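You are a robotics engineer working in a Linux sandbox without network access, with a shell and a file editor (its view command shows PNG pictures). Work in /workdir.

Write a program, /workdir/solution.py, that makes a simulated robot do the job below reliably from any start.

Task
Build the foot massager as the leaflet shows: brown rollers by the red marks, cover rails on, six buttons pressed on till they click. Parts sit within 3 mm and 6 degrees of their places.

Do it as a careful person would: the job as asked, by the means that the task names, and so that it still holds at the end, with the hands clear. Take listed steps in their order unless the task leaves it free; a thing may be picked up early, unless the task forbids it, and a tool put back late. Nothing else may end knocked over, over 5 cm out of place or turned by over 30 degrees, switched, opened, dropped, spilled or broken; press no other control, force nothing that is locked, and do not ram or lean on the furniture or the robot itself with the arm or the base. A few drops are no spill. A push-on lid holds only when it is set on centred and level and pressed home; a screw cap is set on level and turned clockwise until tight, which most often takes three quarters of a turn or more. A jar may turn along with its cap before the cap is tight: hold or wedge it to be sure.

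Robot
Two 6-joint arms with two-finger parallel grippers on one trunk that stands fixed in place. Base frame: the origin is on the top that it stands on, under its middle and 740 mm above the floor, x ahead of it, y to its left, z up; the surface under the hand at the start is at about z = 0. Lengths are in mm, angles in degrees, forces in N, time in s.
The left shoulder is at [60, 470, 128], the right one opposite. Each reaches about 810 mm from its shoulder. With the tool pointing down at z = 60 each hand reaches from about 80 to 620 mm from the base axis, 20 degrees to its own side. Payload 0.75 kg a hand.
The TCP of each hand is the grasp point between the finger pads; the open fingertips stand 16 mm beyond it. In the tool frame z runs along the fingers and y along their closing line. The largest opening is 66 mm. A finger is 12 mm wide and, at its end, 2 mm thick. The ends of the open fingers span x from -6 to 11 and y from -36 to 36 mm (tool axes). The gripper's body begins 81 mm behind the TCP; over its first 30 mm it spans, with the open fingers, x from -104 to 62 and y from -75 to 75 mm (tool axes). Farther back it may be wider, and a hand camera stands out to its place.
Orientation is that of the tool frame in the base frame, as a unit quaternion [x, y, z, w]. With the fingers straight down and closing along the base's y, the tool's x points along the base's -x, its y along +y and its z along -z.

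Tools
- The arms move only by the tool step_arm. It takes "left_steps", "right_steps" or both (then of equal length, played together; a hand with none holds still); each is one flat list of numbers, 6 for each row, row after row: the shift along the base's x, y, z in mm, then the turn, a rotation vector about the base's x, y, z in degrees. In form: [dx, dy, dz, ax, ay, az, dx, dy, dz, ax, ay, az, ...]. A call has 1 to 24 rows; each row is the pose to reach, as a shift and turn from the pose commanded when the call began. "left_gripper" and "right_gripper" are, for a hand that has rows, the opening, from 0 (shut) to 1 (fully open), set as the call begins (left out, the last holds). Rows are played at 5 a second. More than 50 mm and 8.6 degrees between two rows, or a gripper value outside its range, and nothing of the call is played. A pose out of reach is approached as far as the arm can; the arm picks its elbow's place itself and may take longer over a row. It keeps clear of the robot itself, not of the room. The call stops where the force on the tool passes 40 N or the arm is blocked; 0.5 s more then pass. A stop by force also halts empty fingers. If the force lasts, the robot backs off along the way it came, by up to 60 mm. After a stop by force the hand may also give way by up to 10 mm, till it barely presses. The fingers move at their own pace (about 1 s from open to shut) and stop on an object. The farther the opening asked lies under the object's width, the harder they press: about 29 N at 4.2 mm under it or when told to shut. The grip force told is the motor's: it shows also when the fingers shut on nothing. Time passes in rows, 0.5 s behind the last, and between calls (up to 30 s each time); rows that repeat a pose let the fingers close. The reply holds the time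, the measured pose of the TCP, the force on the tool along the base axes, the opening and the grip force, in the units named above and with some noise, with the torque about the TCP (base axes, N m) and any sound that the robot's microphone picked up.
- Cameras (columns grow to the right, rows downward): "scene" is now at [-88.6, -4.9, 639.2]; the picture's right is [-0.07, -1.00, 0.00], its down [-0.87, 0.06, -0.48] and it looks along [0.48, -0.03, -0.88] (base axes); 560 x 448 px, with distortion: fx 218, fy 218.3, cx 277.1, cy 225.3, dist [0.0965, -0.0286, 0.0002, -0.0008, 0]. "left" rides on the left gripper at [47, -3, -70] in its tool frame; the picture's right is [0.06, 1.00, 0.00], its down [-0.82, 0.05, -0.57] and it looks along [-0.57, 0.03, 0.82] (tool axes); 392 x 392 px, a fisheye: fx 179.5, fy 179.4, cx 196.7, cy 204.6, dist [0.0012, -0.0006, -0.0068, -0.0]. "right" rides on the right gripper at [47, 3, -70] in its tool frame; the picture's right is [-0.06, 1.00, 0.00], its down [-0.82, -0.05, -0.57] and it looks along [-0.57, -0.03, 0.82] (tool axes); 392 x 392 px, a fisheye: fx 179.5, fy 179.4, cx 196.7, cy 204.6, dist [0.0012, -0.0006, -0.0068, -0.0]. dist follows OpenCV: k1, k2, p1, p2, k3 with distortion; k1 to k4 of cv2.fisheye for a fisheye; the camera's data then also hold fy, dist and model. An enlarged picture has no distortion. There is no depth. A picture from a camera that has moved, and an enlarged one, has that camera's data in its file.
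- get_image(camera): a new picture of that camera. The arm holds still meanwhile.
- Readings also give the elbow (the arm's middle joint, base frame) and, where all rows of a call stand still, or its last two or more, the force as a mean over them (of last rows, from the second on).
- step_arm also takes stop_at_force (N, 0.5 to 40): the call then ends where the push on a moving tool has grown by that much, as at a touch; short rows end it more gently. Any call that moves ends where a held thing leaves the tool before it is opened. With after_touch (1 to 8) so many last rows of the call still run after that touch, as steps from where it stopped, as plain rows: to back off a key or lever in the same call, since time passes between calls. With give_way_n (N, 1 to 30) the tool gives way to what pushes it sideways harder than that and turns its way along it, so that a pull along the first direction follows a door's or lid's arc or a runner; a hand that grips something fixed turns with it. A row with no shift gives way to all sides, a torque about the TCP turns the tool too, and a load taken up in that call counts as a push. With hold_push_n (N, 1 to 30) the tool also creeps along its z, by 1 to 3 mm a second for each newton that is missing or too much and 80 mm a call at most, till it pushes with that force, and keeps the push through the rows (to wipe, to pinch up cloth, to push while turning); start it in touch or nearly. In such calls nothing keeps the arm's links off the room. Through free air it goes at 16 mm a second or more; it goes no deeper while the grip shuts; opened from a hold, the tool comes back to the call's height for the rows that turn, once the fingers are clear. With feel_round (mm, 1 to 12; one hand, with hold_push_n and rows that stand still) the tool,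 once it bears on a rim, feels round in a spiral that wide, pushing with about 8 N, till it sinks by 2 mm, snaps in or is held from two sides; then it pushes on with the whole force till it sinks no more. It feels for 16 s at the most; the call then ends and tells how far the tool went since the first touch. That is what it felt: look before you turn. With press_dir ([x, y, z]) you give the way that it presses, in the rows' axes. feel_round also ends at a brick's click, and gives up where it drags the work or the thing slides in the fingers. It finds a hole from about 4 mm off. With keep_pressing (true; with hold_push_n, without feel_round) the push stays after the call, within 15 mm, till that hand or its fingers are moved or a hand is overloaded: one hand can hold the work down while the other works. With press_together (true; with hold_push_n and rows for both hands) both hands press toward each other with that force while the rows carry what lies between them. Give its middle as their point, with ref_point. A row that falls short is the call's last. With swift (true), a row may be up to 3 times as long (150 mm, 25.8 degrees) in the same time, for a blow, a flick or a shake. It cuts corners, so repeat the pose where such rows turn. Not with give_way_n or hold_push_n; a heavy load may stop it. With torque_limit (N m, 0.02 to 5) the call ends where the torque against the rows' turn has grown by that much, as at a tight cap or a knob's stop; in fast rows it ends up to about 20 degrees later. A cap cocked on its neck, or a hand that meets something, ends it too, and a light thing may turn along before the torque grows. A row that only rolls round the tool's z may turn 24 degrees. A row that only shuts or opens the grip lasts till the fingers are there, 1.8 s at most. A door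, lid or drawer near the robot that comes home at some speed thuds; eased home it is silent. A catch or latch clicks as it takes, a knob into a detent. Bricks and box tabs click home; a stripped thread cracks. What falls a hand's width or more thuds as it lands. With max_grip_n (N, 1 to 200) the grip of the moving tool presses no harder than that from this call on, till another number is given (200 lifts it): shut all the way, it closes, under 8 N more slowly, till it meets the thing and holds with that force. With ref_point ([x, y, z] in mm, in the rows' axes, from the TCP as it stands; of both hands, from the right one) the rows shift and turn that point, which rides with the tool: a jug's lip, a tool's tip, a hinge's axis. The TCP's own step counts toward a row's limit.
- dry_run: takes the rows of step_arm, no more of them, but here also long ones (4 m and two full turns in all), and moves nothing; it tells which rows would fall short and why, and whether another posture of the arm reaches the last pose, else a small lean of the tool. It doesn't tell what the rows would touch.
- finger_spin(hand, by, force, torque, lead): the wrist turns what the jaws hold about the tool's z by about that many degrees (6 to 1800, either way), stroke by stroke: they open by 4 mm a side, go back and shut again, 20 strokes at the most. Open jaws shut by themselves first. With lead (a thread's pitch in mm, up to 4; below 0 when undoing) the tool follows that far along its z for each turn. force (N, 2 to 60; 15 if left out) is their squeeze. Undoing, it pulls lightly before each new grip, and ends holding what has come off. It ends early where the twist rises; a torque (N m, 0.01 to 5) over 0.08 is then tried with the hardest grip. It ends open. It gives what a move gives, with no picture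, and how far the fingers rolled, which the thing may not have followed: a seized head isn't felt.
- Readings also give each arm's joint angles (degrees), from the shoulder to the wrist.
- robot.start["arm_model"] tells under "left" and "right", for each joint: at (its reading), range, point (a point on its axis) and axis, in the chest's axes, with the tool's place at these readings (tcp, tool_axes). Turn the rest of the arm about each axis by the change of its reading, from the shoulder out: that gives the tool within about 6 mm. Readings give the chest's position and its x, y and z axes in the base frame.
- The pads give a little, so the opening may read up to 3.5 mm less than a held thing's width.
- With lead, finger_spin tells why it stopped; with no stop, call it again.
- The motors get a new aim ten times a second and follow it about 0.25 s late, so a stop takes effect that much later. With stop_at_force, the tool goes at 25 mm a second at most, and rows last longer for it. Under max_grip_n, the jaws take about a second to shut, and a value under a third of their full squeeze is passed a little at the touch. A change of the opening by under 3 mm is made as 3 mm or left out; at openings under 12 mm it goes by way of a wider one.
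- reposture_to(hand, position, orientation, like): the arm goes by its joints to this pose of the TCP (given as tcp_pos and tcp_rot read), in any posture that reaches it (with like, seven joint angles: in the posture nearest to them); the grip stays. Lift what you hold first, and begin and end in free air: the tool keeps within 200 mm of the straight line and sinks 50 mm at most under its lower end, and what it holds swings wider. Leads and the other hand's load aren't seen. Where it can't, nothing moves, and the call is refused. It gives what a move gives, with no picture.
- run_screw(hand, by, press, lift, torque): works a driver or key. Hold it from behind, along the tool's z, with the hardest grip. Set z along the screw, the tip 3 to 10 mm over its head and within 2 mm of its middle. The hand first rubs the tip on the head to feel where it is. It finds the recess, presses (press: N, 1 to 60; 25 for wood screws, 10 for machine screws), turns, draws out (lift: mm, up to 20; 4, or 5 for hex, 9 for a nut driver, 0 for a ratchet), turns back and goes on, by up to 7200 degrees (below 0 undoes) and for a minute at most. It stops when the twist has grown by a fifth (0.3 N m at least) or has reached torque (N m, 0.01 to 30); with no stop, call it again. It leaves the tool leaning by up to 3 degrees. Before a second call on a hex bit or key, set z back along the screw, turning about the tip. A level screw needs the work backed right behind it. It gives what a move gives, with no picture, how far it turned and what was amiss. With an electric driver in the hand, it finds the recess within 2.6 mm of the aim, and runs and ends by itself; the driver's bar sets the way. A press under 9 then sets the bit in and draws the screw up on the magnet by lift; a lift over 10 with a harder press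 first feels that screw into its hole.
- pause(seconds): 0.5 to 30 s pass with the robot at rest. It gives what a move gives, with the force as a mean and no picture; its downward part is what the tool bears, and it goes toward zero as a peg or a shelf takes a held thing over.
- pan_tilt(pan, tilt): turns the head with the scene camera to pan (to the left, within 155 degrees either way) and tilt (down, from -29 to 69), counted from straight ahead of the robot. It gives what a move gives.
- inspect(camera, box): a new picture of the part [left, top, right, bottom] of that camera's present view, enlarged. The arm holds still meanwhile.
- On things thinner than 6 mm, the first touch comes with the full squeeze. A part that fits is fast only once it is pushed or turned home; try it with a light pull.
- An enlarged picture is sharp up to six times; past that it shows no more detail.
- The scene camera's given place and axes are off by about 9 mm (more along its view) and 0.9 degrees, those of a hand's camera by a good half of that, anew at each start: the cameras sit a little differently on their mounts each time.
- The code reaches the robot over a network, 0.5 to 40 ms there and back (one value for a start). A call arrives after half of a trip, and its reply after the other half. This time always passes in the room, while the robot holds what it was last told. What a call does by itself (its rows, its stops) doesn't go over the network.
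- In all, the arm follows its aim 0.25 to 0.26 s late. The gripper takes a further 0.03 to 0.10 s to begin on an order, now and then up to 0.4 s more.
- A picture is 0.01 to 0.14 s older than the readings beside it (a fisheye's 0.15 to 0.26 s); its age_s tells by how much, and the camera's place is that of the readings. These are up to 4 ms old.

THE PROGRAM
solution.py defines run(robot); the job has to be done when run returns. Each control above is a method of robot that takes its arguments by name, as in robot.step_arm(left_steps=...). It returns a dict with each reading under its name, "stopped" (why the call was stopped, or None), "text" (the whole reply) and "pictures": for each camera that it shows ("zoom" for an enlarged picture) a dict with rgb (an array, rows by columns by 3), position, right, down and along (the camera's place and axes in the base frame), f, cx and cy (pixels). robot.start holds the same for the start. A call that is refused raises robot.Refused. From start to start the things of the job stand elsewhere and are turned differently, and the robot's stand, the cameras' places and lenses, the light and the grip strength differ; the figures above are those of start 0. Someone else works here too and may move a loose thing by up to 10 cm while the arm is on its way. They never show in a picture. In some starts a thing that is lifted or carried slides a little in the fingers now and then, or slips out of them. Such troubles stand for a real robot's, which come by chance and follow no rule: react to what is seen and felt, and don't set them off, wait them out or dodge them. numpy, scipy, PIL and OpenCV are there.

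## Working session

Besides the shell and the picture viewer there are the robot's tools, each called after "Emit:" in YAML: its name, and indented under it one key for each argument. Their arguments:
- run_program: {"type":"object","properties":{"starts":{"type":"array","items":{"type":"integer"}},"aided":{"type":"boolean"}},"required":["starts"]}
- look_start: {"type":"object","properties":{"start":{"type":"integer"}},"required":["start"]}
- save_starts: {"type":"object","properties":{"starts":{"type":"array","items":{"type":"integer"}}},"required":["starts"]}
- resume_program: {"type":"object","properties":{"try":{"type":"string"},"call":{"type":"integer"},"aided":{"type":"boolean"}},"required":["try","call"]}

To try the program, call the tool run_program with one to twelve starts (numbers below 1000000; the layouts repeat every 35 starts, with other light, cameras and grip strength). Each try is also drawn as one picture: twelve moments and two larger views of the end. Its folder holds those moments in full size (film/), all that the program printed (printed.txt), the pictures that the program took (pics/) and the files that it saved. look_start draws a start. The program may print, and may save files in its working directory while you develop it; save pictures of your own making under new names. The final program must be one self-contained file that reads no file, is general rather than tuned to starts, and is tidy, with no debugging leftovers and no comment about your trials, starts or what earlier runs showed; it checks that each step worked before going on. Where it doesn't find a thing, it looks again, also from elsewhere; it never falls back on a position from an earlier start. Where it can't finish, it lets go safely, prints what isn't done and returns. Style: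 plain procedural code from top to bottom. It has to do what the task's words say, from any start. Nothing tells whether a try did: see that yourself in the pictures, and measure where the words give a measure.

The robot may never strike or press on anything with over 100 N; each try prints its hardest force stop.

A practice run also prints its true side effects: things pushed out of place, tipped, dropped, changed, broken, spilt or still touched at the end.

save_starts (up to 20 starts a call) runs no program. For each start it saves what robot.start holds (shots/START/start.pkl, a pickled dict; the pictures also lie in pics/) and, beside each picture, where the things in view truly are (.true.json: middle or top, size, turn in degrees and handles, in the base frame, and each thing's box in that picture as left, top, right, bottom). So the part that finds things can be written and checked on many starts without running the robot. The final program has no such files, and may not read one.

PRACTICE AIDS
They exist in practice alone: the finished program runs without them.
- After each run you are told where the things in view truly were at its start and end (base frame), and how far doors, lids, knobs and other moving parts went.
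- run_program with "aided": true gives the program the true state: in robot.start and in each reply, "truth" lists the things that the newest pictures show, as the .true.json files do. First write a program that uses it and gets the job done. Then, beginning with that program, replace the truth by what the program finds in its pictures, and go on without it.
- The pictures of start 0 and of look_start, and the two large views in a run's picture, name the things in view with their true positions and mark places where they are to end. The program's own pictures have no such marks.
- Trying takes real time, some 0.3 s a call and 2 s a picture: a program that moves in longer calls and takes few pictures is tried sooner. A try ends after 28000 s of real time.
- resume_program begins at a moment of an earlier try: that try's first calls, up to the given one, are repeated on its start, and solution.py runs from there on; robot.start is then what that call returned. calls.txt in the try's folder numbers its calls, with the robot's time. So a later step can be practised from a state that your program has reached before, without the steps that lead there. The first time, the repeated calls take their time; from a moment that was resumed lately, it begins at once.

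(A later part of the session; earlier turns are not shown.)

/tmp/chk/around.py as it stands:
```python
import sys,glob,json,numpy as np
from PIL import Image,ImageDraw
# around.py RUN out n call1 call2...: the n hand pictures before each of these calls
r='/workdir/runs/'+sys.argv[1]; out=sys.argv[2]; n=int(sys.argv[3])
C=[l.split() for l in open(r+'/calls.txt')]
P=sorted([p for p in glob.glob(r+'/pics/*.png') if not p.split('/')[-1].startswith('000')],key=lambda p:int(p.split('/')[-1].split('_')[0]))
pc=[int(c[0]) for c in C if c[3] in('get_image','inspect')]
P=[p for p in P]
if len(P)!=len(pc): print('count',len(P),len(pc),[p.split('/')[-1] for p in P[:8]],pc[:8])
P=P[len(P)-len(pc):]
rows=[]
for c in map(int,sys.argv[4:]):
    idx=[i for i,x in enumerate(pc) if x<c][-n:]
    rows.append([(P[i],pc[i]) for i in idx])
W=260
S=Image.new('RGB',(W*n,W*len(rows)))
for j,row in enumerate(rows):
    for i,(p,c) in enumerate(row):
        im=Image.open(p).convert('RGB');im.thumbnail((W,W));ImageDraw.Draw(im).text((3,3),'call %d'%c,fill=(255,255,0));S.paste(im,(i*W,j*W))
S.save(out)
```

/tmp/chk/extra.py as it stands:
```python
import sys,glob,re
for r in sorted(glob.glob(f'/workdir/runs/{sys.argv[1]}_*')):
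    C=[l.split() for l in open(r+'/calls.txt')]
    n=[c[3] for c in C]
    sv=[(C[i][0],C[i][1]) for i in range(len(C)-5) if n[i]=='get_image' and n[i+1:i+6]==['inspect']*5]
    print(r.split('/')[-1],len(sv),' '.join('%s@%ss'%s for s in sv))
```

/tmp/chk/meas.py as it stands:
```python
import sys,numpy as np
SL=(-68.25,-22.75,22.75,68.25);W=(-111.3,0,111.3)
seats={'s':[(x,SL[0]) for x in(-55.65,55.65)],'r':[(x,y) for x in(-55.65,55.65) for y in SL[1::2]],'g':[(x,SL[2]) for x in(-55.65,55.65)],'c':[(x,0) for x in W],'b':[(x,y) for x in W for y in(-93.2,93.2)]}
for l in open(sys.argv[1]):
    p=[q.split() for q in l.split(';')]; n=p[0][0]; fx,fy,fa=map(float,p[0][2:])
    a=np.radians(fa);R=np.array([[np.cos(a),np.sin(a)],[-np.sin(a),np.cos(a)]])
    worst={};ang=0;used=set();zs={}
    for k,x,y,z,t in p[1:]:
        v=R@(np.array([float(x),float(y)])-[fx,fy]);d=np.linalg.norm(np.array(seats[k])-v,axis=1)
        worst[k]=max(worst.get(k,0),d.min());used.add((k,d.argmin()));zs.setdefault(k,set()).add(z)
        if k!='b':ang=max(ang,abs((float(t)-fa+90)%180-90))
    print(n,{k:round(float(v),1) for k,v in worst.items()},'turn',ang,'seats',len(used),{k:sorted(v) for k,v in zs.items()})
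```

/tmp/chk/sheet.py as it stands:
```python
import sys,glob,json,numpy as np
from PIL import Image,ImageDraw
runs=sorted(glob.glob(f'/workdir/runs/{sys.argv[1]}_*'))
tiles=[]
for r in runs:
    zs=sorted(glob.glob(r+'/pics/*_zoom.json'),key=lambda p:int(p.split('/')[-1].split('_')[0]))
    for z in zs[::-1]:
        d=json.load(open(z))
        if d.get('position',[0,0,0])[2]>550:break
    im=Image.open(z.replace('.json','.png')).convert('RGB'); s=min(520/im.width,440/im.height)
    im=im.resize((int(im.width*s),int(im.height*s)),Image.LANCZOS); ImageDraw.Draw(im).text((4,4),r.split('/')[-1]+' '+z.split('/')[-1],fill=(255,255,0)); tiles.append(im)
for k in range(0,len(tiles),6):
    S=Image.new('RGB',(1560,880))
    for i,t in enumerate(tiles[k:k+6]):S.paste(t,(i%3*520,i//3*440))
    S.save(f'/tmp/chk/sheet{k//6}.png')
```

Emit:
run_program:
  starts: [1996,1997,1999,2000,2002,2003,2005,2006,2008,2009,2011,2012]

```text
start 1996: the program ran to its end; ended at 1279 s after 890 calls; force stops 0; side effects: none; picture: runs/043_start1996/film.png
truly, at the start (base frame, mm): roller frame middle [225.0, 30.0, 29.0], turned -99.0 degrees; smooth foot roller middle [389.0, 260.0, 23.0], turned -90.0 degrees; ribbed foot roller middle [216.0, 248.0, 23.0], turned 73.0 degrees; knobbed foot roller middle [455.0, 260.0, 23.0], turned -90.0 degrees; ribbed foot roller middle [323.0, 260.0, 23.0], turned -90.0 degrees; smooth foot roller middle [323.0, -200.0, 23.0], turned -90.0 degrees; ribbed foot roller middle [455.0, -200.0, 23.0], turned -90.0 degrees; knobbed foot roller middle [112.0, -179.0, 16.0], turned 42.0 degrees; ribbed foot roller middle [389.0, -200.0, 23.0], turned -90.0 degrees; cover rail middle [355.0, 341.0, 14.0], turned -90.0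 degrees; cover rail middle [355.0, 392.0, 14.0], turned -90.0 degrees; cover rail middle [355.0, -281.0, 14.0], turned -90.0 degrees; wooden button middle [219.0, -321.0, 17.0], turned -67.0 degrees; wooden button middle [280.0, -361.0, 12.0], turned -20.0 degrees; wooden button middle [330.0, -333.0, 17.0], turned -90.0 degrees; wooden button middle [380.0, -333.0, 17.0], turned -90.0 degrees
truly, at the end (base frame, mm): roller frame middle [225.0, 30.0, 29.0], turned -99.0 degrees; smooth foot roller middle [166.0, 96.0, 31.0], turned -99.0 degrees; ribbed foot roller middle [301.0, 74.0, 31.0], turned 81.0 degrees; knobbed foot roller middle [256.0, 81.0, 31.0], turned 81.0 degrees; ribbed foot roller middle [211.0, 88.0, 31.0], turned -99.0 degrees; smooth foot roller middle [149.0, -15.0, 31.0], turned -99.0 degrees; ribbed foot roller middle [284.0, -35.0, 31.0], turned 81.0 degrees; knobbed foot roller middle [239.0, -27.0, 31.0], turned 81.0 degrees; ribbed foot roller middle [194.0, -21.0, 31.0], turned -99.0 degrees; cover rail middle [241.0, 140.0, 42.0], turned -99.0 degrees; cover rail middle [225.0, 30.0, 42.0], turned -98.0 degrees; cover rail middle [208.0, -79.0, 42.0], turned -99.0 degrees; wooden button middle [133.0, 44.0, 57.0], turned -159.0 degrees; wooden button middle [149.0, 154.0, 57.0], turned -102.0 degrees; wooden button middle [300.0, -93.0, 57.0], turned -172.0 degrees; wooden button middle [116.0, -65.0, 57.0], turned -76.0 degrees
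The massager is built, and all six buttons have clicked.

start 1997: the program ran to its end; ended at 1431 s after 943 calls; force stops 0; side effects: none; picture: runs/043_start1997/film.png
truly, at the start (base frame, mm): roller frame middle [335.0, 18.0, 29.0], turned -4.0 degrees; smooth foot roller middle [387.0, 276.0, 23.0], turned -89.0 degrees; ribbed foot roller middle [255.0, 273.0, 23.0], turned -89.0 degrees; knobbed foot roller middle [453.0, 277.0, 23.0], turned -89.0 degrees; ribbed foot roller middle [321.0, 274.0, 23.0], turned -89.0 degrees; smooth foot roller middle [323.0, -200.0, 23.0], turned -90.0 degrees; ribbed foot roller middle [455.0, -200.0, 23.0], turned -90.0 degrees; knobbed foot roller middle [186.0, -188.0, 16.0], turned 87.0 degrees; ribbed foot roller middle [389.0, -200.0, 23.0], turned -90.0 degrees; cover rail middle [352.0, 356.0, 14.0], turned -89.0 degrees; cover rail middle [351.0, 407.0, 14.0], turned -89.0 degrees; cover rail middle [355.0, -281.0, 14.0], turned -90.0 degrees; wooden button middle [93.0, -327.0, 9.0], turned 15.0 degrees; wooden button middle [280.0, -333.0, 17.0], turned -90.0 degrees; wooden button middle [322.0, -328.0, 17.0], turned 80.0 degrees; wooden button middle [380.0, -333.0, 17.0], turned -90.0 degrees
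truly, at the end (base frame, mm): roller frame middle [334.0, 17.0, 29.0], turned -4.0 degrees; smooth foot roller middle [386.0, -55.0, 31.0], turned 176.0 degrees; ribbed foot roller middle [284.0, 90.0, 31.0], turned -4.0 degrees; knobbed foot roller middle [280.0, 45.0, 31.0], turned -4.0 degrees; ribbed foot roller middle [389.0, -10.0, 31.0], turned 176.0 degrees; smooth foot roller middle [274.0, -47.0, 31.0], turned -4.0 degrees; ribbed foot roller middle [395.0, 82.0, 31.0], turned -4.0 degrees; knobbed foot roller middle [391.0, 37.0, 31.0], turned -4.0 degrees; ribbed foot roller middle [278.0, -2.0, 31.0], turned -4.0 degrees; cover rail middle [224.0, 25.0, 42.0], turned 176.0 degrees; cover rail middle [334.0, 17.0, 42.0], turned 176.0 degrees; cover rail middle [445.0, 9.0, 42.0], turned -4.0 degrees; wooden button middle [341.0, 110.0, 57.0], turned 165.0 degrees; wooden button middle [439.0, -83.0, 57.0], turned 155.0 degrees; wooden button middle [217.0, -67.0, 57.0], turned 54.0 degrees; wooden button middle [328.0, -75.0, 57.0], turned -178.0 degrees
The massager is built, and all six buttons have clicked.

start 1999: the program ran to its end; ended at 1540 s after 1005 calls; force stops 0; side effects: none; picture: runs/043_start1999/film.png
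truly, at the start (base frame, mm): roller frame middle [372.0, 40.0, 29.0], turned 173.0 degrees; smooth foot roller middle [390.0, 263.0, 23.0], turned -94.0 degrees; ribbed foot roller middle [258.0, 271.0, 23.0], turned -94.0 degrees; knobbed foot roller middle [456.0, 259.0, 23.0], turned -94.0 degrees; ribbed foot roller middle [324.0, 267.0, 23.0], turned -94.0 degrees; smooth foot roller middle [323.0, -200.0, 23.0], turned -90.0 degrees; ribbed foot roller middle [483.0, -181.0, 23.0], turned -97.0 degrees; knobbed foot roller middle [98.0, -123.0, 16.0], turned -123.0 degrees; ribbed foot roller middle [389.0, -200.0, 23.0], turned -90.0 degrees; cover rail middle [361.0, 346.0, 14.0], turned -94.0 degrees; cover rail middle [364.0, 397.0, 14.0], turned -94.0 degrees; cover rail middle [355.0, -281.0, 14.0], turned -90.0 degrees; wooden button middle [122.0, -341.0, 9.0], turned 102.0 degrees; wooden button middle [170.0, -383.0, 9.0], turned 72.0 degrees; wooden button middle [330.0, -333.0, 17.0], turned -90.0 degrees; wooden button middle [380.0, -333.0, 17.0], turned -90.0 degrees
truly, at the end (base frame, mm): roller frame middle [372.0, 40.0, 29.0], turned 173.0 degrees; smooth foot roller middle [326.0, 116.0, 31.0], turned -8.0 degrees; ribbed foot roller middle [430.0, 55.0, 31.0], turned 173.0 degrees; knobbed foot roller middle [313.0, 25.0, 31.0], turned -7.0 degrees; ribbed foot roller middle [320.0, 70.0, 31.0], turned 173.0 degrees; smooth foot roller middle [436.0, 101.0, 31.0], turned 173.0 degrees; ribbed foot roller middle [418.0, -35.0, 31.0], turned 173.0 degrees; knobbed foot roller middle [424.0, 11.0, 31.0], turned -7.0 degrees; ribbed foot roller middle [308.0, -20.0, 31.0], turned -7.0 degrees; cover rail middle [261.0, 55.0, 42.0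], turned 173.0 degrees; cover rail middle [371.0, 40.0, 42.0], turned 173.0 degrees; cover rail middle [482.0, 27.0, 42.0], turned -7.0 degrees; wooden button middle [470.0, -66.0, 57.0], turned -66.0 degrees; wooden button middle [384.0, 133.0, 57.0], turned -64.0 degrees; wooden button middle [250.0, -37.0, 57.0], turned -169.0 degrees; wooden button middle [360.0, -52.0, 57.0], turned 169.0 degrees
The massager is built, and all six buttons have clicked.

start 2000: the program ran to its end; ended at 1523 s after 1045 calls; force stops 0; side effects: none; picture: runs/043_start2000/film.png
truly, at the start (base frame, mm): roller frame middle [355.0, 27.0, 29.0], turned 93.0 degrees; smooth foot roller middle [365.0, 281.0, 23.0], turned -91.0 degrees; ribbed foot roller middle [233.0, 283.0, 23.0], turned -91.0 degrees; knobbed foot roller middle [464.0, 290.0, 23.0], turned -5.0 degrees; ribbed foot roller middle [299.0, 282.0, 23.0], turned -91.0 degrees; smooth foot roller middle [323.0, -200.0, 23.0], turned -90.0 degrees; ribbed foot roller middle [487.0, -210.0, 23.0], turned -91.0 degrees; knobbed foot roller middle [143.0, -78.0, 16.0], turned 27.0 degrees; ribbed foot roller middle [389.0, -200.0, 23.0], turned -90.0 degrees; cover rail middle [332.0, 362.0, 14.0], turned -91.0 degrees; cover rail middle [333.0, 413.0, 14.0], turned -91.0 degrees; cover rail middle [355.0, -281.0, 14.0], turned -90.0 degrees; wooden button middle [101.0, -320.0, 9.0], turned -135.0 degrees; wooden button middle [279.0, -362.0, 12.0], turned -29.0 degrees; wooden button middle [336.0, -397.0, 10.0], turned 167.0 degrees; wooden button middle [380.0, -333.0, 17.0], turned -90.0 degrees
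truly, at the end (base frame, mm): roller frame middle [355.0, 27.0, 29.0], turned 93.0 degrees; smooth foot roller middle [420.0, 86.0, 31.0], turned -87.0 degrees; ribbed foot roller middle [283.0, 79.0, 31.0], turned -87.0 degrees; knobbed foot roller middle [330.0, 81.0, 31.0], turned -87.0 degrees; ribbed foot roller middle [375.0, 83.0, 31.0], turned -87.0 degrees; smooth foot roller middle [426.0, -26.0, 31.0], turned 93.0 degrees; ribbed foot roller middle [289.0, -32.0, 31.0], turned -87.0 degrees; knobbed foot roller middle [334.0, -30.0, 31.0], turned 93.0 degrees; ribbed foot roller middle [380.0, -28.0, 31.0], turned 93.0 degrees; cover rail middle [349.0, 138.0, 42.0], turned -87.0 degrees; cover rail middle [355.0, 27.0, 42.0], turned -87.0 degrees; cover rail middle [360.0, -84.0, 42.0], turned -87.0 degrees; wooden button middle [453.0, -79.0, 57.0], turned 45.0 degrees; wooden button middle [442.0, 142.0, 57.0], turned -31.0 degrees; wooden button middle [256.0, 133.0, 57.0], turned 71.0 degrees; wooden button middle [262.0, 22.0, 57.0], turned 166.0 degrees
The massager is built, and all six buttons have clicked.

start 2002: the program ran to its end; ended at 1450 s after 990 calls; force stops 0; side effects: none; picture: runs/043_start2002/film.png
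truly, at the start (base frame, mm): roller frame middle [308.0, 46.0, 29.0], turned -85.0 degrees; smooth foot roller middle [359.0, 272.0, 23.0], turned -91.0 degrees; ribbed foot roller middle [227.0, 275.0, 23.0], turned -91.0 degrees; knobbed foot roller middle [455.0, 249.0, 24.0], turned -91.0 degrees; ribbed foot roller middle [293.0, 274.0, 23.0], turned -91.0 degrees; smooth foot roller middle [323.0, -200.0, 23.0], turned -90.0 degrees; ribbed foot roller middle [455.0, -200.0, 23.0], turned -90.0 degrees; knobbed foot roller middle [195.0, -144.0, 21.0], turned -177.0 degrees; ribbed foot roller middle [389.0, -200.0, 23.0], turned -90.0 degrees; cover rail middle [327.0, 354.0, 14.0], turned -91.0 degrees; cover rail middle [329.0, 405.0, 14.0], turned -91.0 degrees; cover rail middle [355.0, -281.0, 14.0], turned -90.0 degrees; wooden button middle [230.0, -333.0, 17.0], turned -90.0 degrees; wooden button middle [280.0, -333.0, 17.0], turned -90.0 degrees; wooden button middle [330.0, -333.0, 17.0], turned -90.0 degrees; wooden button middle [380.0, -333.0, 17.0], turned -90.0 degrees
truly, at the end (base frame, mm): roller frame middle [309.0, 47.0, 29.0], turned -85.0 degrees; smooth foot roller middle [236.0, 95.0, 31.0], turned -85.0 degrees; ribbed foot roller middle [372.0, 109.0, 31.0], turned -85.0 degrees; knobbed foot roller middle [327.0, 104.0, 31.0], turned 95.0 degrees; ribbed foot roller middle [281.0, 100.0, 31.0], turned -85.0 degrees; smooth foot roller middle [246.0, -14.0, 31.0], turned -85.0 degrees; ribbed foot roller middle [382.0, -2.0, 31.0], turned -85.0 degrees; knobbed foot roller middle [337.0, -7.0, 31.0], turned -85.0 degrees; ribbed foot roller middle [291.0, -12.0, 31.0], turned -85.0 degrees; cover rail middle [298.0,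 157.0, 42.0], turned -85.0 degrees; cover rail middle [308.0, 47.0, 42.0], turned -85.0 degrees; cover rail middle [318.0, -64.0, 42.0], turned -85.0 degrees; wooden button middle [216.0, 38.0, 57.0], turned 156.0 degrees; wooden button middle [226.0, -73.0, 57.0], turned -117.0 degrees; wooden button middle [412.0, -55.0, 57.0], turned 157.0 degrees; wooden button middle [401.0, 55.0, 57.0], turned 109.0 degrees
The massager is built, and all six buttons have clicked.

start 2003: the program ran to its end; ended at 1393 s after 946 calls; force stops 0; side effects: none; picture: runs/043_start2003/film.png
truly, at the start (base frame, mm): roller frame middle [351.0, 17.0, 29.0], turned -16.0 degrees; smooth foot roller middle [374.0, 259.0, 23.0], turned -102.0 degrees; ribbed foot roller middle [245.0, 285.0, 23.0], turned -102.0 degrees; knobbed foot roller middle [515.0, 223.0, 15.0], turned -103.0 degrees; ribbed foot roller middle [310.0, 272.0, 23.0], turned -102.0 degrees; smooth foot roller middle [323.0, -200.0, 23.0], turned -90.0 degrees; ribbed foot roller middle [455.0, -200.0, 23.0], turned -90.0 degrees; knobbed foot roller middle [127.0, -126.0, 16.0], turned 42.0 degrees; ribbed foot roller middle [389.0, -200.0, 23.0], turned -90.0 degrees; cover rail middle [359.0, 344.0, 14.0], turned -102.0 degrees; cover rail middle [370.0, 394.0, 14.0], turned -102.0 degrees; cover rail middle [355.0, -281.0, 14.0], turned -90.0 degrees; wooden button middle [157.0, -359.0, 9.0], turned 173.0 degrees; wooden button middle [103.0, -330.0, 9.0], turned -48.0 degrees; wooden button middle [304.0, -360.0, 12.0], turned -64.0 degrees; wooden button middle [375.0, -344.0, 17.0], turned -150.0 degrees
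truly, at the end (base frame, mm): roller frame middle [351.0, 17.0, 29.0], turned -16.0 degrees; smooth foot roller middle [385.0, -65.0, 31.0], turned -16.0 degrees; ribbed foot roller middle [316.0, 98.0, 31.0], turned -16.0 degrees; knobbed foot roller middle [304.0, 55.0, 31.0], turned 164.0 degrees; ribbed foot roller middle [291.0, 10.0, 31.0], turned -16.0 degrees; smooth foot roller middle [279.0, -34.0, 31.0], turned -16.0 degrees; ribbed foot roller middle [423.0, 68.0, 31.0], turned 164.0 degrees; knobbed foot roller middle [411.0, 24.0, 31.0], turned 164.0 degrees; ribbed foot roller middle [398.0, -21.0, 31.0], turned 164.0 degrees; cover rail middle [244.0, 47.0, 42.0], turned 164.0 degrees; cover rail middle [351.0, 17.0, 42.0], turned 164.0 degrees; cover rail middle [458.0, -13.0, 42.0], turned -16.0 degrees; wooden button middle [377.0, 107.0, 57.0], turned 33.0 degrees; wooden button middle [270.0, 137.0, 57.0], turned 160.0 degrees; wooden button middle [483.0, 76.0, 57.0], turned 106.0 degrees; wooden button middle [432.0, -103.0, 57.0], turned 115.0 degrees
The massager is built, and all six buttons have clicked.

start 2005: the program ran to its end; ended at 1351 s after 917 calls; force stops 0; side effects: none; picture: runs/043_start2005/film.png
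truly, at the start (base frame, mm): roller frame middle [251.0, 28.0, 29.0], turned 8.0 degrees; smooth foot roller middle [396.0, 261.0, 23.0], turned -88.0 degrees; ribbed foot roller middle [264.0, 256.0, 23.0], turned -88.0 degrees; knobbed foot roller middle [462.0, 263.0, 23.0], turned -88.0 degrees; ribbed foot roller middle [330.0, 258.0, 23.0], turned -88.0 degrees; smooth foot roller middle [323.0, -200.0, 23.0], turned -90.0 degrees; ribbed foot roller middle [502.0, -116.0, 18.0], turned -71.0 degrees; knobbed foot roller middle [102.0, -230.0, 16.0], turned 110.0 degrees; ribbed foot roller middle [389.0, -200.0, 23.0], turned -90.0 degrees; cover rail middle [359.0, 340.0, 14.0], turned -88.0 degrees; cover rail middle [357.0, 391.0, 14.0], turned -88.0 degrees; cover rail middle [355.0, -281.0, 14.0], turned -90.0 degrees; wooden button middle [180.0, -321.0, 9.0], turned -50.0 degrees; wooden button middle [237.0, -341.0, 17.0], turned 108.0 degrees; wooden button middle [330.0, -333.0, 17.0], turned -90.0 degrees; wooden button middle [380.0, -333.0, 17.0], turned -90.0 degrees
truly, at the end (base frame, mm): roller frame middle [251.0, 28.0, 29.0], turned 8.0 degrees; smooth foot roller middle [315.0, -32.0, 31.0], turned -172.0 degrees; ribbed foot roller middle [186.0, 90.0, 31.0], turned -172.0 degrees; knobbed foot roller middle [192.0, 43.0, 31.0], turned -172.0 degrees; ribbed foot roller middle [308.0, 12.0, 31.0], turned -172.0 degrees; smooth foot roller middle [205.0, -47.0, 31.0], turned 8.0 degrees; ribbed foot roller middle [296.0, 104.0, 31.0], turned 8.0 degrees; knobbed foot roller middle [302.0, 58.0, 31.0], turned -172.0 degrees; ribbed foot roller middle [199.0, -2.0, 31.0], turned 8.0 degrees; cover rail middle [141.0, 14.0, 42.0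], turned -172.0 degrees; cover rail middle [251.0, 28.0, 42.0], turned -172.0 degrees; cover rail middle [360.0, 44.0, 42.0], turned 8.0 degrees; wooden button middle [238.0, 121.0, 57.0], turned 122.0 degrees; wooden button middle [128.0, 106.0, 57.0], turned 11.0 degrees; wooden button middle [153.0, -79.0, 57.0], turned -61.0 degrees; wooden button middle [263.0, -64.0, 57.0], turned -169.0 degrees
The massager is built, and all six buttons have clicked.

start 2006: the program ran to its end; ended at 1267 s after 895 calls; force stops 0; side effects: none; picture: runs/043_start2006/film.png
truly, at the start (base frame, mm): roller frame middle [222.0, -1.0, 29.0], turned -90.0 degrees; smooth foot roller middle [359.0, 233.0, 23.0], turned -93.0 degrees; ribbed foot roller middle [227.0, 239.0, 23.0], turned -93.0 degrees; knobbed foot roller middle [425.0, 230.0, 23.0], turned -93.0 degrees; ribbed foot roller middle [293.0, 236.0, 23.0], turned -93.0 degrees; smooth foot roller middle [338.0, -206.0, 23.0], turned -89.0 degrees; ribbed foot roller middle [470.0, -204.0, 23.0], turned -89.0 degrees; knobbed foot roller middle [118.0, -186.0, 16.0], turned 21.0 degrees; ribbed foot roller middle [404.0, -205.0, 23.0], turned -89.0 degrees; cover rail middle [329.0, 316.0, 14.0], turned -93.0 degrees; cover rail middle [290.0, 384.0, 14.0], turned 97.0 degrees; cover rail middle [372.0, -286.0, 14.0], turned -89.0 degrees; wooden button middle [145.0, -349.0, 9.0], turned 113.0 degrees; wooden button middle [253.0, -351.0, 17.0], turned -94.0 degrees; wooden button middle [335.0, -337.0, 17.0], turned -23.0 degrees; wooden button middle [386.0, -351.0, 17.0], turned 7.0 degrees
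truly, at the end (base frame, mm): roller frame middle [222.0, 0.0, 29.0], turned -90.0 degrees; smooth foot roller middle [153.0, 55.0, 31.0], turned -90.0 degrees; ribbed foot roller middle [290.0, 56.0, 31.0], turned -89.0 degrees; knobbed foot roller middle [245.0, 55.0, 31.0], turned -90.0 degrees; ribbed foot roller middle [198.0, 54.0, 31.0], turned -90.0 degrees; smooth foot roller middle [154.0, -56.0, 31.0], turned -90.0 degrees; ribbed foot roller middle [290.0, -55.0, 31.0], turned 90.0 degrees; knobbed foot roller middle [245.0, -56.0, 31.0], turned 90.0 degrees; ribbed foot roller middle [200.0, -56.0, 31.0], turned -90.0 degrees; cover rail middle [220.0, 111.0, 42.0], turned 90.0 degrees; cover rail middle [221.0, -1.0, 42.0], turned 90.0 degrees; cover rail middle [222.0, -112.0, 42.0], turned -90.0 degrees; wooden button middle [314.0, 111.0, 57.0], turned -45.0 degrees; wooden button middle [129.0, -1.0, 57.0], turned 172.0 degrees; wooden button middle [129.0, -112.0, 57.0], turned 56.0 degrees; wooden button middle [315.0, -111.0, 57.0], turned 155.0 degrees
The massager is built, and all six buttons have clicked.

start 2008: the program ran to its end; ended at 1243 s after 869 calls; force stops 0; side effects: none; picture: runs/043_start2008/film.png
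truly, at the start (base frame, mm): roller frame middle [293.0, -7.0, 29.0], turned 179.0 degrees; smooth foot roller middle [392.0, 270.0, 23.0], turned -95.0 degrees; ribbed foot roller middle [232.0, 297.0, 23.0], turned -54.0 degrees; knobbed foot roller middle [458.0, 264.0, 23.0], turned -95.0 degrees; ribbed foot roller middle [325.0, 276.0, 23.0], turned -95.0 degrees; smooth foot roller middle [323.0, -200.0, 23.0], turned -90.0 degrees; ribbed foot roller middle [455.0, -200.0, 23.0], turned -90.0 degrees; knobbed foot roller middle [170.0, -252.0, 19.0], turned -15.0 degrees; ribbed foot roller middle [389.0, -200.0, 23.0], turned -90.0 degrees; cover rail middle [366.0, 353.0, 14.0], turned -95.0 degrees; cover rail middle [370.0, 404.0, 14.0], turned -95.0 degrees; cover rail middle [355.0, -281.0, 14.0], turned -90.0 degrees; wooden button middle [166.0, -338.0, 9.0], turned -147.0 degrees; wooden button middle [280.0, -333.0, 17.0], turned -90.0 degrees; wooden button middle [330.0, -333.0, 17.0], turned -90.0 degrees; wooden button middle [380.0, -333.0, 17.0], turned -90.0 degrees
truly, at the end (base frame, mm): roller frame middle [293.0, -7.0, 29.0], turned 179.0 degrees; smooth foot roller middle [239.0, 62.0, 31.0], turned 179.0 degrees; ribbed foot roller middle [348.0, 15.0, 31.0], turned -1.0 degrees; knobbed foot roller middle [349.0, -31.0, 31.0], turned -1.0 degrees; ribbed foot roller middle [238.0, 18.0, 31.0], turned 179.0 degrees; smooth foot roller middle [349.0, 61.0, 31.0], turned -1.0 degrees; ribbed foot roller middle [347.0, -77.0, 31.0], turned 179.0 degrees; knobbed foot roller middle [238.0, -30.0, 31.0], turned 179.0 degrees; ribbed foot roller middle [236.0, -74.0, 31.0], turned -1.0 degrees; cover rail middle [293.0, -7.0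, 42.0], turned 179.0 degrees; cover rail middle [404.0, -9.0, 42.0], turned 179.0 degrees; cover rail middle [182.0, -6.0, 42.0], turned -1.0 degrees; wooden button middle [294.0, 86.0, 57.0], turned 80.0 degrees; wooden button middle [291.0, -100.0, 57.0], turned 170.0 degrees; wooden button middle [180.0, -98.0, 57.0], turned -93.0 degrees; wooden button middle [402.0, -102.0, 57.0], turned 164.0 degrees
The massager is built, and all six buttons have clicked.

start 2009: the program ran to its end; ended at 1305 s after 901 calls; force stops 0; side effects: none; picture: runs/043_start2009/film.png
truly, at the start (base frame, mm): roller frame middle [325.0, 39.0, 29.0], turned -91.0 degrees; smooth foot roller middle [392.0, 260.0, 23.0], turned -87.0 degrees; ribbed foot roller middle [260.0, 253.0, 23.0], turned -87.0 degrees; knobbed foot roller middle [458.0, 264.0, 23.0], turned -87.0 degrees; ribbed foot roller middle [326.0, 257.0, 23.0], turned -87.0 degrees; smooth foot roller middle [323.0, -200.0, 23.0], turned -90.0 degrees; ribbed foot roller middle [455.0, -200.0, 23.0], turned -90.0 degrees; knobbed foot roller middle [93.0, -159.0, 16.0], turned 45.0 degrees; ribbed foot roller middle [389.0, -200.0, 23.0], turned -90.0 degrees; cover rail middle [354.0, 339.0, 14.0], turned -87.0 degrees; cover rail middle [351.0, 390.0, 14.0], turned -87.0 degrees; cover rail middle [355.0, -281.0, 14.0], turned -90.0 degrees; wooden button middle [158.0, -354.0, 9.0], turned -59.0 degrees; wooden button middle [280.0, -333.0, 17.0], turned -90.0 degrees; wooden button middle [330.0, -333.0, 17.0], turned -90.0 degrees; wooden button middle [380.0, -333.0, 17.0], turned -90.0 degrees
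truly, at the end (base frame, mm): roller frame middle [325.0, 40.0, 29.0], turned -91.0 degrees; smooth foot roller middle [257.0, 97.0, 31.0], turned -91.0 degrees; ribbed foot roller middle [395.0, 93.0, 31.0], turned -91.0 degrees; knobbed foot roller middle [350.0, 94.0, 31.0], turned 89.0 degrees; ribbed foot roller middle [304.0, 96.0, 31.0], turned -91.0 degrees; smooth foot roller middle [256.0, -16.0, 31.0], turned -91.0 degrees; ribbed foot roller middle [394.0, -16.0, 31.0], turned -91.0 degrees; knobbed foot roller middle [348.0, -16.0, 31.0], turned 89.0 degrees; ribbed foot roller middle [302.0, -16.0, 31.0], turned -91.0 degrees; cover rail middle [327.0, 151.0, 42.0], turned -91.0 degrees; cover rail middle [325.0, 40.0, 42.0], turned -91.0 degrees; cover rail middle [323.0, -72.0, 42.0], turned -91.0 degrees; wooden button middle [234.0, 152.0, 57.0], turned 126.0 degrees; wooden button middle [230.0, -70.0, 57.0], turned -121.0 degrees; wooden button middle [416.0, -73.0, 57.0], turned 67.0 degrees; wooden button middle [232.0, 41.0, 57.0], turned -177.0 degrees
The massager is built, and all six buttons have clicked.

start 2011: the program ran to its end; ended at 1384 s after 953 calls; force stops 0; side effects: none; picture: runs/043_start2011/film.png
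truly, at the start (base frame, mm): roller frame middle [310.0, -26.0, 29.0], turned -101.0 degrees; smooth foot roller middle [375.0, 207.0, 23.0], turned -93.0 degrees; ribbed foot roller middle [244.0, 214.0, 23.0], turned -93.0 degrees; knobbed foot roller middle [441.0, 203.0, 23.0], turned -93.0 degrees; ribbed foot roller middle [310.0, 211.0, 23.0], turned -93.0 degrees; smooth foot roller middle [323.0, -250.0, 23.0], turned -90.0 degrees; ribbed foot roller middle [455.0, -250.0, 23.0], turned -90.0 degrees; knobbed foot roller middle [121.0, -313.0, 16.0], turned 141.0 degrees; ribbed foot roller middle [389.0, -250.0, 23.0], turned -90.0 degrees; cover rail middle [346.0, 289.0, 14.0], turned -93.0 degrees; cover rail middle [349.0, 340.0, 14.0], turned -93.0 degrees; cover rail middle [355.0, -331.0, 14.0], turned -90.0 degrees; wooden button middle [163.0, -378.0, 10.0], turned -85.0 degrees; wooden button middle [276.0, -431.0, 9.0], turned -46.0 degrees; wooden button middle [330.0, -383.0, 17.0], turned -90.0 degrees; wooden button middle [380.0, -383.0, 17.0], turned -90.0 degrees
truly, at the end (base frame, mm): roller frame middle [310.0, -26.0, 29.0], turned -101.0 degrees; smooth foot roller middle [253.0, 41.0, 31.0], turned -101.0 degrees; ribbed foot roller middle [388.0, 16.0, 31.0], turned 79.0 degrees; knobbed foot roller middle [343.0, 23.0, 31.0], turned -101.0 degrees; ribbed foot roller middle [297.0, 32.0, 31.0], turned -101.0 degrees; smooth foot roller middle [232.0, -68.0, 31.0], turned -101.0 degrees; ribbed foot roller middle [367.0, -94.0, 31.0], turned 79.0 degrees; knobbed foot roller middle [322.0, -86.0, 31.0], turned -101.0 degrees; ribbed foot roller middle [278.0, -76.0, 31.0], turned -101.0 degrees; cover rail middle [330.0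, 83.0, 42.0], turned -101.0 degrees; cover rail middle [310.0, -26.0, 42.0], turned -101.0 degrees; cover rail middle [289.0, -135.0, 42.0], turned -101.0 degrees; wooden button middle [239.0, 100.0, 57.0], turned -62.0 degrees; wooden button middle [422.0, 66.0, 57.0], turned -146.0 degrees; wooden button middle [198.0, -118.0, 57.0], turned 11.0 degrees; wooden button middle [401.0, -43.0, 57.0], turned 160.0 degrees
The massager is built, and all six buttons have clicked.

start 2012: the program ran to its end; ended at 1251 s after 870 calls; force stops 0; side effects: none; picture: runs/043_start2012/film.png
truly, at the start (base frame, mm): roller frame middle [291.0, 46.0, 29.0], turned -92.0 degrees; smooth foot roller middle [363.0, 263.0, 23.0], turned -90.0 degrees; ribbed foot roller middle [231.0, 263.0, 23.0], turned -90.0 degrees; knobbed foot roller middle [429.0, 263.0, 23.0], turned -90.0 degrees; ribbed foot roller middle [297.0, 263.0, 23.0], turned -90.0 degrees; smooth foot roller middle [323.0, -197.0, 23.0], turned -89.0 degrees; ribbed foot roller middle [455.0, -195.0, 23.0], turned -89.0 degrees; knobbed foot roller middle [216.0, -153.0, 23.0], turned 55.0 degrees; ribbed foot roller middle [389.0, -196.0, 23.0], turned -89.0 degrees; cover rail middle [329.0, 344.0, 14.0], turned -90.0 degrees; cover rail middle [329.0, 395.0, 14.0], turned -90.0 degrees; cover rail middle [356.0, -278.0, 14.0], turned -89.0 degrees; wooden button middle [155.0, -350.0, 9.0], turned 96.0 degrees; wooden button middle [282.0, -331.0, 17.0], turned -89.0 degrees; wooden button middle [332.0, -330.0, 17.0], turned -89.0 degrees; wooden button middle [382.0, -329.0, 17.0], turned -89.0 degrees
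truly, at the end (base frame, mm): roller frame middle [291.0, 46.0, 29.0], turned -92.0 degrees; smooth foot roller middle [225.0, 104.0, 31.0], turned -92.0 degrees; ribbed foot roller middle [363.0, 99.0, 31.0], turned -92.0 degrees; knobbed foot roller middle [316.0, 101.0, 31.0], turned 88.0 degrees; ribbed foot roller middle [271.0, 102.0, 31.0], turned -92.0 degrees; smooth foot roller middle [221.0, -8.0, 31.0], turned -92.0 degrees; ribbed foot roller middle [359.0, -11.0, 31.0], turned -92.0 degrees; knobbed foot roller middle [312.0, -10.0, 31.0], turned 88.0 degrees; ribbed foot roller middle [267.0, -8.0, 31.0], turned -92.0 degrees; cover rail middle [295.0, 157.0, 42.0], turned -92.0 degrees; cover rail middle [291.0, 46.0, 42.0], turned -92.0 degrees; cover rail middle [287.0, -65.0, 42.0], turned -92.0 degrees; wooden button middle [202.0, 160.0, 57.0], turned -85.0 degrees; wooden button middle [380.0, -68.0, 57.0], turned 60.0 degrees; wooden button middle [198.0, 49.0, 57.0], turned 82.0 degrees; wooden button middle [195.0, -61.0, 57.0], turned 8.0 degrees
The massager is built, and all six buttons have clicked.
```

```bash
cd /workdir; export OMP_NUM_THREADS=1; cat > /tmp/chk/ends2.txt <<'E'
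1996 F 225 30 -99; s 166 96 31 -99; r 301 74 31 81; g 256 81 31 81; r 211 88 31 -99; s 149 -15 31 -99; r 284 -35 31 81; g 239 -27 31 81; r 194 -21 31 -99; c 241 140 42 -99; c 225 30 42 -98; c 208 -79 42 -99; b 133 44 57 0; b 149 154 57 0; b 300 -93 57 0; b 116 -65 57 0
1997 F 334 17 -4; s 386 -55 31 176; r 284 90 31 -4; g 280 45 31 -4; r 389 -10 31 176; s 274 -47 31 -4; r 395 82 31 -4; g 391 37 31 -4; r 278 -2 31 -4; c 224 25 42 176; c 334 17 42 176; c 445 9 42 -4; b 341 110 57 0; b 439 -83 57 0; b 217 -67 57 0; b 328 -75 57 0
1999 F 372 40 173; s 326 116 31 -8; r 430 55 31 173; g 313 25 31 -7; r 320 70 31 173; s 436 101 31 173; r 418 -35 31 173; g 424 11 31 -7; r 308 -20 31 -7; c 261 55 42 173; c 371 40 42 173; c 482 27 42 -7; b 470 -66 57 0; b 384 133 57 0; b 250 -37 57 0; b 360 -52 57 0
2000 F 355 27 93; s 420 86 31 -87; r 283 79 31 -87; g 330 81 31 -87; r 375 83 31 -87; s 426 -26 31 93; r 289 -32 31 -87; g 334 -30 31 93; r 380 -28 31 93; c 349 138 42 -87; c 355 27 42 -87; c 360 -84 42 -87; b 453 -79 57 0; b 442 142 57 0; b 256 133 57 0; b 262 22 57 0
2002 F 309 47 -85; s 236 95 31 -85; r 372 109 31 -85; g 327 104 31 95; r 281 100 31 -85; s 246 -14 31 -85; r 382 -2 31 -85; g 337 -7 31 -85; r 291 -12 31 -85; c 298 157 42 -85; c 308 47 42 -85; c 318 -64 42 -85; b 216 38 57 0; b 226 -73 57 0; b 412 -55 57 0; b 401 55 57 0
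2003 F 351 17 -16; s 385 -65 31 -16; r 316 98 31 -16; g 304 55 31 164; r 291 10 31 -16; s 279 -34 31 -16; r 423 68 31 164; g 411 24 31 164; r 398 -21 31 164; c 244 47 42 164; c 351 17 42 164; c 458 -13 42 -16; b 377 107 57 0; b 270 137 57 0; b 483 76 57 0; b 432 -103 57 0
2005 F 251 28 8; s 315 -32 31 -172; r 186 90 31 -172; g 192 43 31 -172; r 308 12 31 -172; s 205 -47 31 8; r 296 104 31 8; g 302 58 31 -172; r 199 -2 31 8; c 141 14 42 -172; c 251 28 42 -172; c 360 44 42 8; b 238 121 57 0; b 128 106 57 0; b 153 -79 57 0; b 263 -64 57 0
2006 F 222 0 -90; s 153 55 31 -90; r 290 56 31 -89; g 245 55 31 -90; r 198 54 31 -90; s 154 -56 31 -90; r 290 -55 31 90; g 245 -56 31 90; r 200 -56 31 -90; c 220 111 42 90; c 221 -1 42 90; c 222 -112 42 -90; b 314 111 57 0; b 129 -1 57 0; b 129 -112 57 0; b 315 -111 57 0
2008 F 293 -7 179; s 239 62 31 179; r 348 15 31 -1; g 349 -31 31 -1; r 238 18 31 179; s 349 61 31 -1; r 347 -77 31 179; g 238 -30 31 179; r 236 -74 31 -1; c 293 -7 42 179; c 404 -9 42 179; c 182 -6 42 -1; b 294 86 57 0; b 291 -100 57 0; b 180 -98 57 0; b 402 -102 57 0
2009 F 325 40 -91; s 257 97 31 -91; r 395 93 31 -91; g 350 94 31 89; r 304 96 31 -91; s 256 -16 31 -91; r 394 -16 31 -91; g 348 -16 31 89; r 302 -16 31 -91; c 327 151 42 -91; c 325 40 42 -91; c 323 -72 42 -91; b 234 152 57 0; b 230 -70 57 0; b 416 -73 57 0; b 232 41 57 0
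2011 F 310 -26 -101; s 253 41 31 -101; r 388 16 31 79; g 343 23 31 -101; r 297 32 31 -101; s 232 -68 31 -101; r 367 -94 31 79; g 322 -86 31 -101; r 278 -76 31 -101; c 330 83 42 -101; c 310 -26 42 -101; c 289 -135 42 -101; b 239 100 57 0; b 422 66 57 0; b 198 -118 57 0; b 401 -43 57 0
2012 F 291 46 -92; s 225 104 31 -92; r 363 99 31 -92; g 316 101 31 88; r 271 102 31 -92; s 221 -8 31 -92; r 359 -11 31 -92; g 312 -10 31 88; r 267 -8 31 -92; c 295 157 42 -92; c 291 46 42 -92; c 287 -65 42 -92; b 202 160 57 0; b 380 -68 57 0; b 198 49 57 0; b 195 -61 57 0
E
python3 /tmp/chk/meas.py /tmp/chk/ends2.txt | cut -d'{' -f1-2; python3 /tmp/chk/extra.py 043; python3 /tmp/chk/sheet.py 043; python3 - <<'E'
from PIL import Image
S=Image.new('RGB',(1560,1760))
for k in(0,1):S.paste(Image.open(f'/tmp/chk/sheet{k}.png'),(0,880*k))
S.resize((1170,1320),Image.LANCZOS).save('/tmp/chk/all.png')
E
```

```text
1996 {'s': 0.7, 'r': 0.7, 'g': 1.5, 'c': 1.4, 'b': 1.6} turn 1.0 seats 15 
1997 {'s': 1.2, 'r': 1.3, 'g': 1.4, 'c': 1.1, 'b': 1.3} turn 0 seats 15 
1999 {'s': 1.7, 'r': 1.1, 'g': 1.3, 'c': 1.5, 'b': 1.9} turn 1.0 seats 15 
2000 {'s': 1.0, 'r': 0.9, 'g': 1.2, 'c': 0.8, 'b': 1.1} turn 0 seats 15 
2002 {'s': 1.5, 'r': 1.6, 'g': 0.7, 'c': 1.6, 'b': 1.0} turn 0 seats 15 
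2003 {'s': 1.3, 'r': 0.8, 'g': 0.8, 'c': 0.7, 'b': 0.7} turn 0 seats 15 
2005 {'s': 0.6, 'r': 2.2, 'g': 1.0, 'c': 1.5, 'b': 1.2} turn 0 seats 15 
2006 {'s': 1.0, 'r': 2.1, 'g': 0.7, 'c': 2.0, 'b': 1.2} turn 1.0 seats 15 
2008 {'s': 1.1, 'r': 1.3, 'g': 1.6, 'c': 1.0, 'b': 0.7} turn 0 seats 15 
2009 {'s': 1.6, 'r': 1.9, 'g': 1.8, 'c': 0.7, 'b': 0.9} turn 0 seats 15 
2011 {'s': 0.9, 'r': 1.6, 'g': 1.3, 'c': 1.3, 'b': 1.3} turn 0 seats 15 
2012 {'s': 0.8, 'r': 2.0, 'g': 0.5, 'c': 0.3, 'b': 1.4} turn 0 seats 15 
043_start1996 6 4@8.0s 41@94.2s 47@103.8s 384@583.8s 561@770.6s 872@1253.1s
043_start1997 6 4@8.1s 39@91.6s 45@102.1s 422@685.4s 608@891.0s 937@1422.1s
043_start1999 7 4@7.7s 38@88.0s 44@96.3s 63@130.8s 423@687.0s 605@891.7s 999@1532.6s
043_start2000 9 4@7.8s 40@87.9s 46@96.6s 316@491.4s 376@584.0s 425@653.5s 625@858.7s 776@1097.0s 1039@1517.2s
043_start2002 9 4@7.6s 39@95.2s 45@106.6s 260@416.8s 390@613.7s 464@698.2s 545@794.1s 636@893.2s 984@1441.5s
043_start2003 7 4@7.1s 40@90.2s 46@98.1s 401@644.2s 607@864.6s 857@1246.5s 940@1386.3s
043_start2005 6 4@7.8s 39@87.3s 45@94.7s 419@665.7s 602@863.0s 911@1343.2s
043_start2006 6 4@7.8s 40@90.8s 46@100.0s 382@568.2s 570@776.4s 877@1238.3s
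043_start2008 6 4@7.7s 43@95.0s 49@106.6s 385@610.6s 566@806.7s 863@1236.2s
043_start2009 6 4@8.1s 39@91.5s 45@102.0s 368@565.0s 551@764.0s 895@1296.3s
043_start2011 6 4@7.5s 40@90.0s 46@97.8s 390@585.8s 574@779.4s 947@1377.7s
043_start2012 6 4@7.8s 38@91.9s 44@100.7s 367@552.9s 549@744.2s 864@1243.8s
```

View /tmp/chk/all.png

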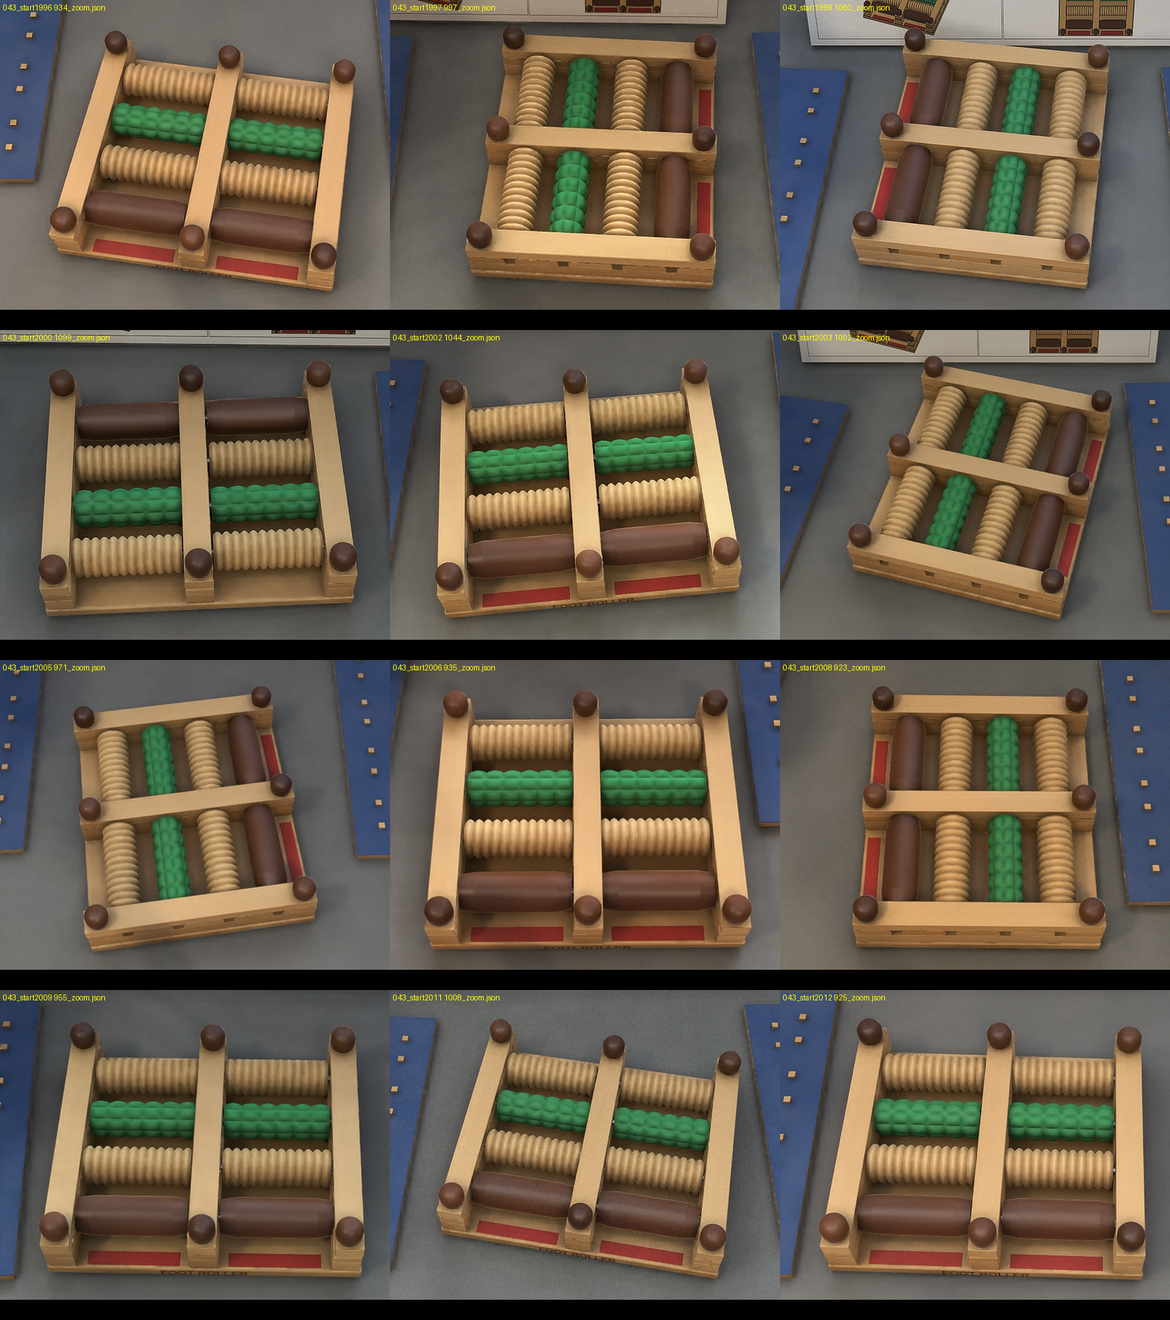

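```bash
cd /workdir; export OMP_NUM_THREADS=1; python3 /tmp/chk/around.py 043_start1999 /tmp/chk/a.png 5 64; python3 /tmp/chk/around.py 043_start2000 /tmp/chk/b.png 5 317 377 777;  python3 /tmp/chk/around.py 043_start2002 /tmp/chk/c.png 5 261 465 546; python3 /tmp/chk/around.py 043_start2003 /tmp/chk/d.png 5 858; python3 - <<'E'
from PIL import Image
I=[Image.open(f'/tmp/chk/{n}.png') for n in 'abcd'];S=Image.new('RGB',(1300,sum(i.height for i in I)));y=0
for i in I:S.paste(i,(0,y));y+=i.height
S.crop((0,0,1300,1040)).save('/tmp/chk/a.png');S.crop((0,1040,1300,2080)).save('/tmp/chk/b.png')
E
for x in "1999 63" "2000 316" "2000 376" "2000 776" "2002 260" "2002 464" "2002 545" "2003 857"; do set -- $x; echo -n "$1: "; sed -n $(($2-12)),$(($2))p runs/043_start$1/calls.txt | awk '{printf "%s:%s:%s ",$1,$2,substr($4,1,3)}'; echo; done
```

```text
1999: 51:108.3:ins 52:110.2:ste 53:112.5:ste 54:112.5:ins 55:114.9:ste 56:116.3:ste 57:118.2:ste 58:120.6:ste 59:120.6:ins 60:122.8:ste 61:127.0:ste 62:130.7:ste 63:130.8:get 
2000: 304:471.1:ste 305:473.2:ste 306:473.2:ins 307:475.6:ste 308:476.9:ste 309:478.2:ste 310:480.1:ste 311:482.5:ste 312:482.5:ins 313:484.8:ste 314:487.1:ste 315:491.4:ste 316:491.4:get 
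2000: 364:561.0:ste 365:563.3:ste 366:563.3:ins 367:565.7:ste 368:567.0:ste 369:568.7:ste 370:571.3:ste 371:572.5:ste 372:575.2:ste 373:578.1:ste 374:579.4:ste 375:584.0:ste 376:584.0:get 
2000: 764:1078.6:ste 765:1078.7:ins 766:1078.9:get 767:1081.1:ste 768:1084.0:ste 769:1084.0:ins 770:1086.2:ste 771:1087.3:ste 772:1089.2:ste 773:1092.0:ste 774:1093.3:ste 775:1097.0:ste 776:1097.0:get 
2002: 248:396.4:ste 249:396.4:ins 250:398.0:ste 251:399.7:ste 252:402.7:ste 253:402.7:ins 254:402.7:get 255:404.7:ste 256:408.9:ste 257:412.4:ste 258:412.5:ins 259:416.8:ste 260:416.8:get 
2002: 452:681.6:ins 453:681.6:ins 454:681.7:get 455:683.7:ste 456:687.8:ste 457:690.2:ste 458:690.2:ins 459:691.8:ste 460:693.9:ste 461:693.9:ins 462:695.8:ste 463:698.2:ste 464:698.2:get 
2002: 533:773.5:ins 534:775.8:ste 535:777.1:ste 536:778.5:ste 537:780.4:ste 538:782.7:ste 539:782.8:get 540:782.8:ins 541:782.8:ins 542:785.4:ste 543:789.5:ste 544:794.1:ste 545:794.1:get 
2003: 845:1218.2:ste 846:1219.6:ste 847:1224.9:ste 848:1229.4:ste 849:1229.5:ins 850:1232.2:ste 851:1232.2:ins 852:1237.8:ste 853:1240.1:ste 854:1240.1:ins 855:1242.0:ste 856:1246.5:ste 857:1246.5:get 
```

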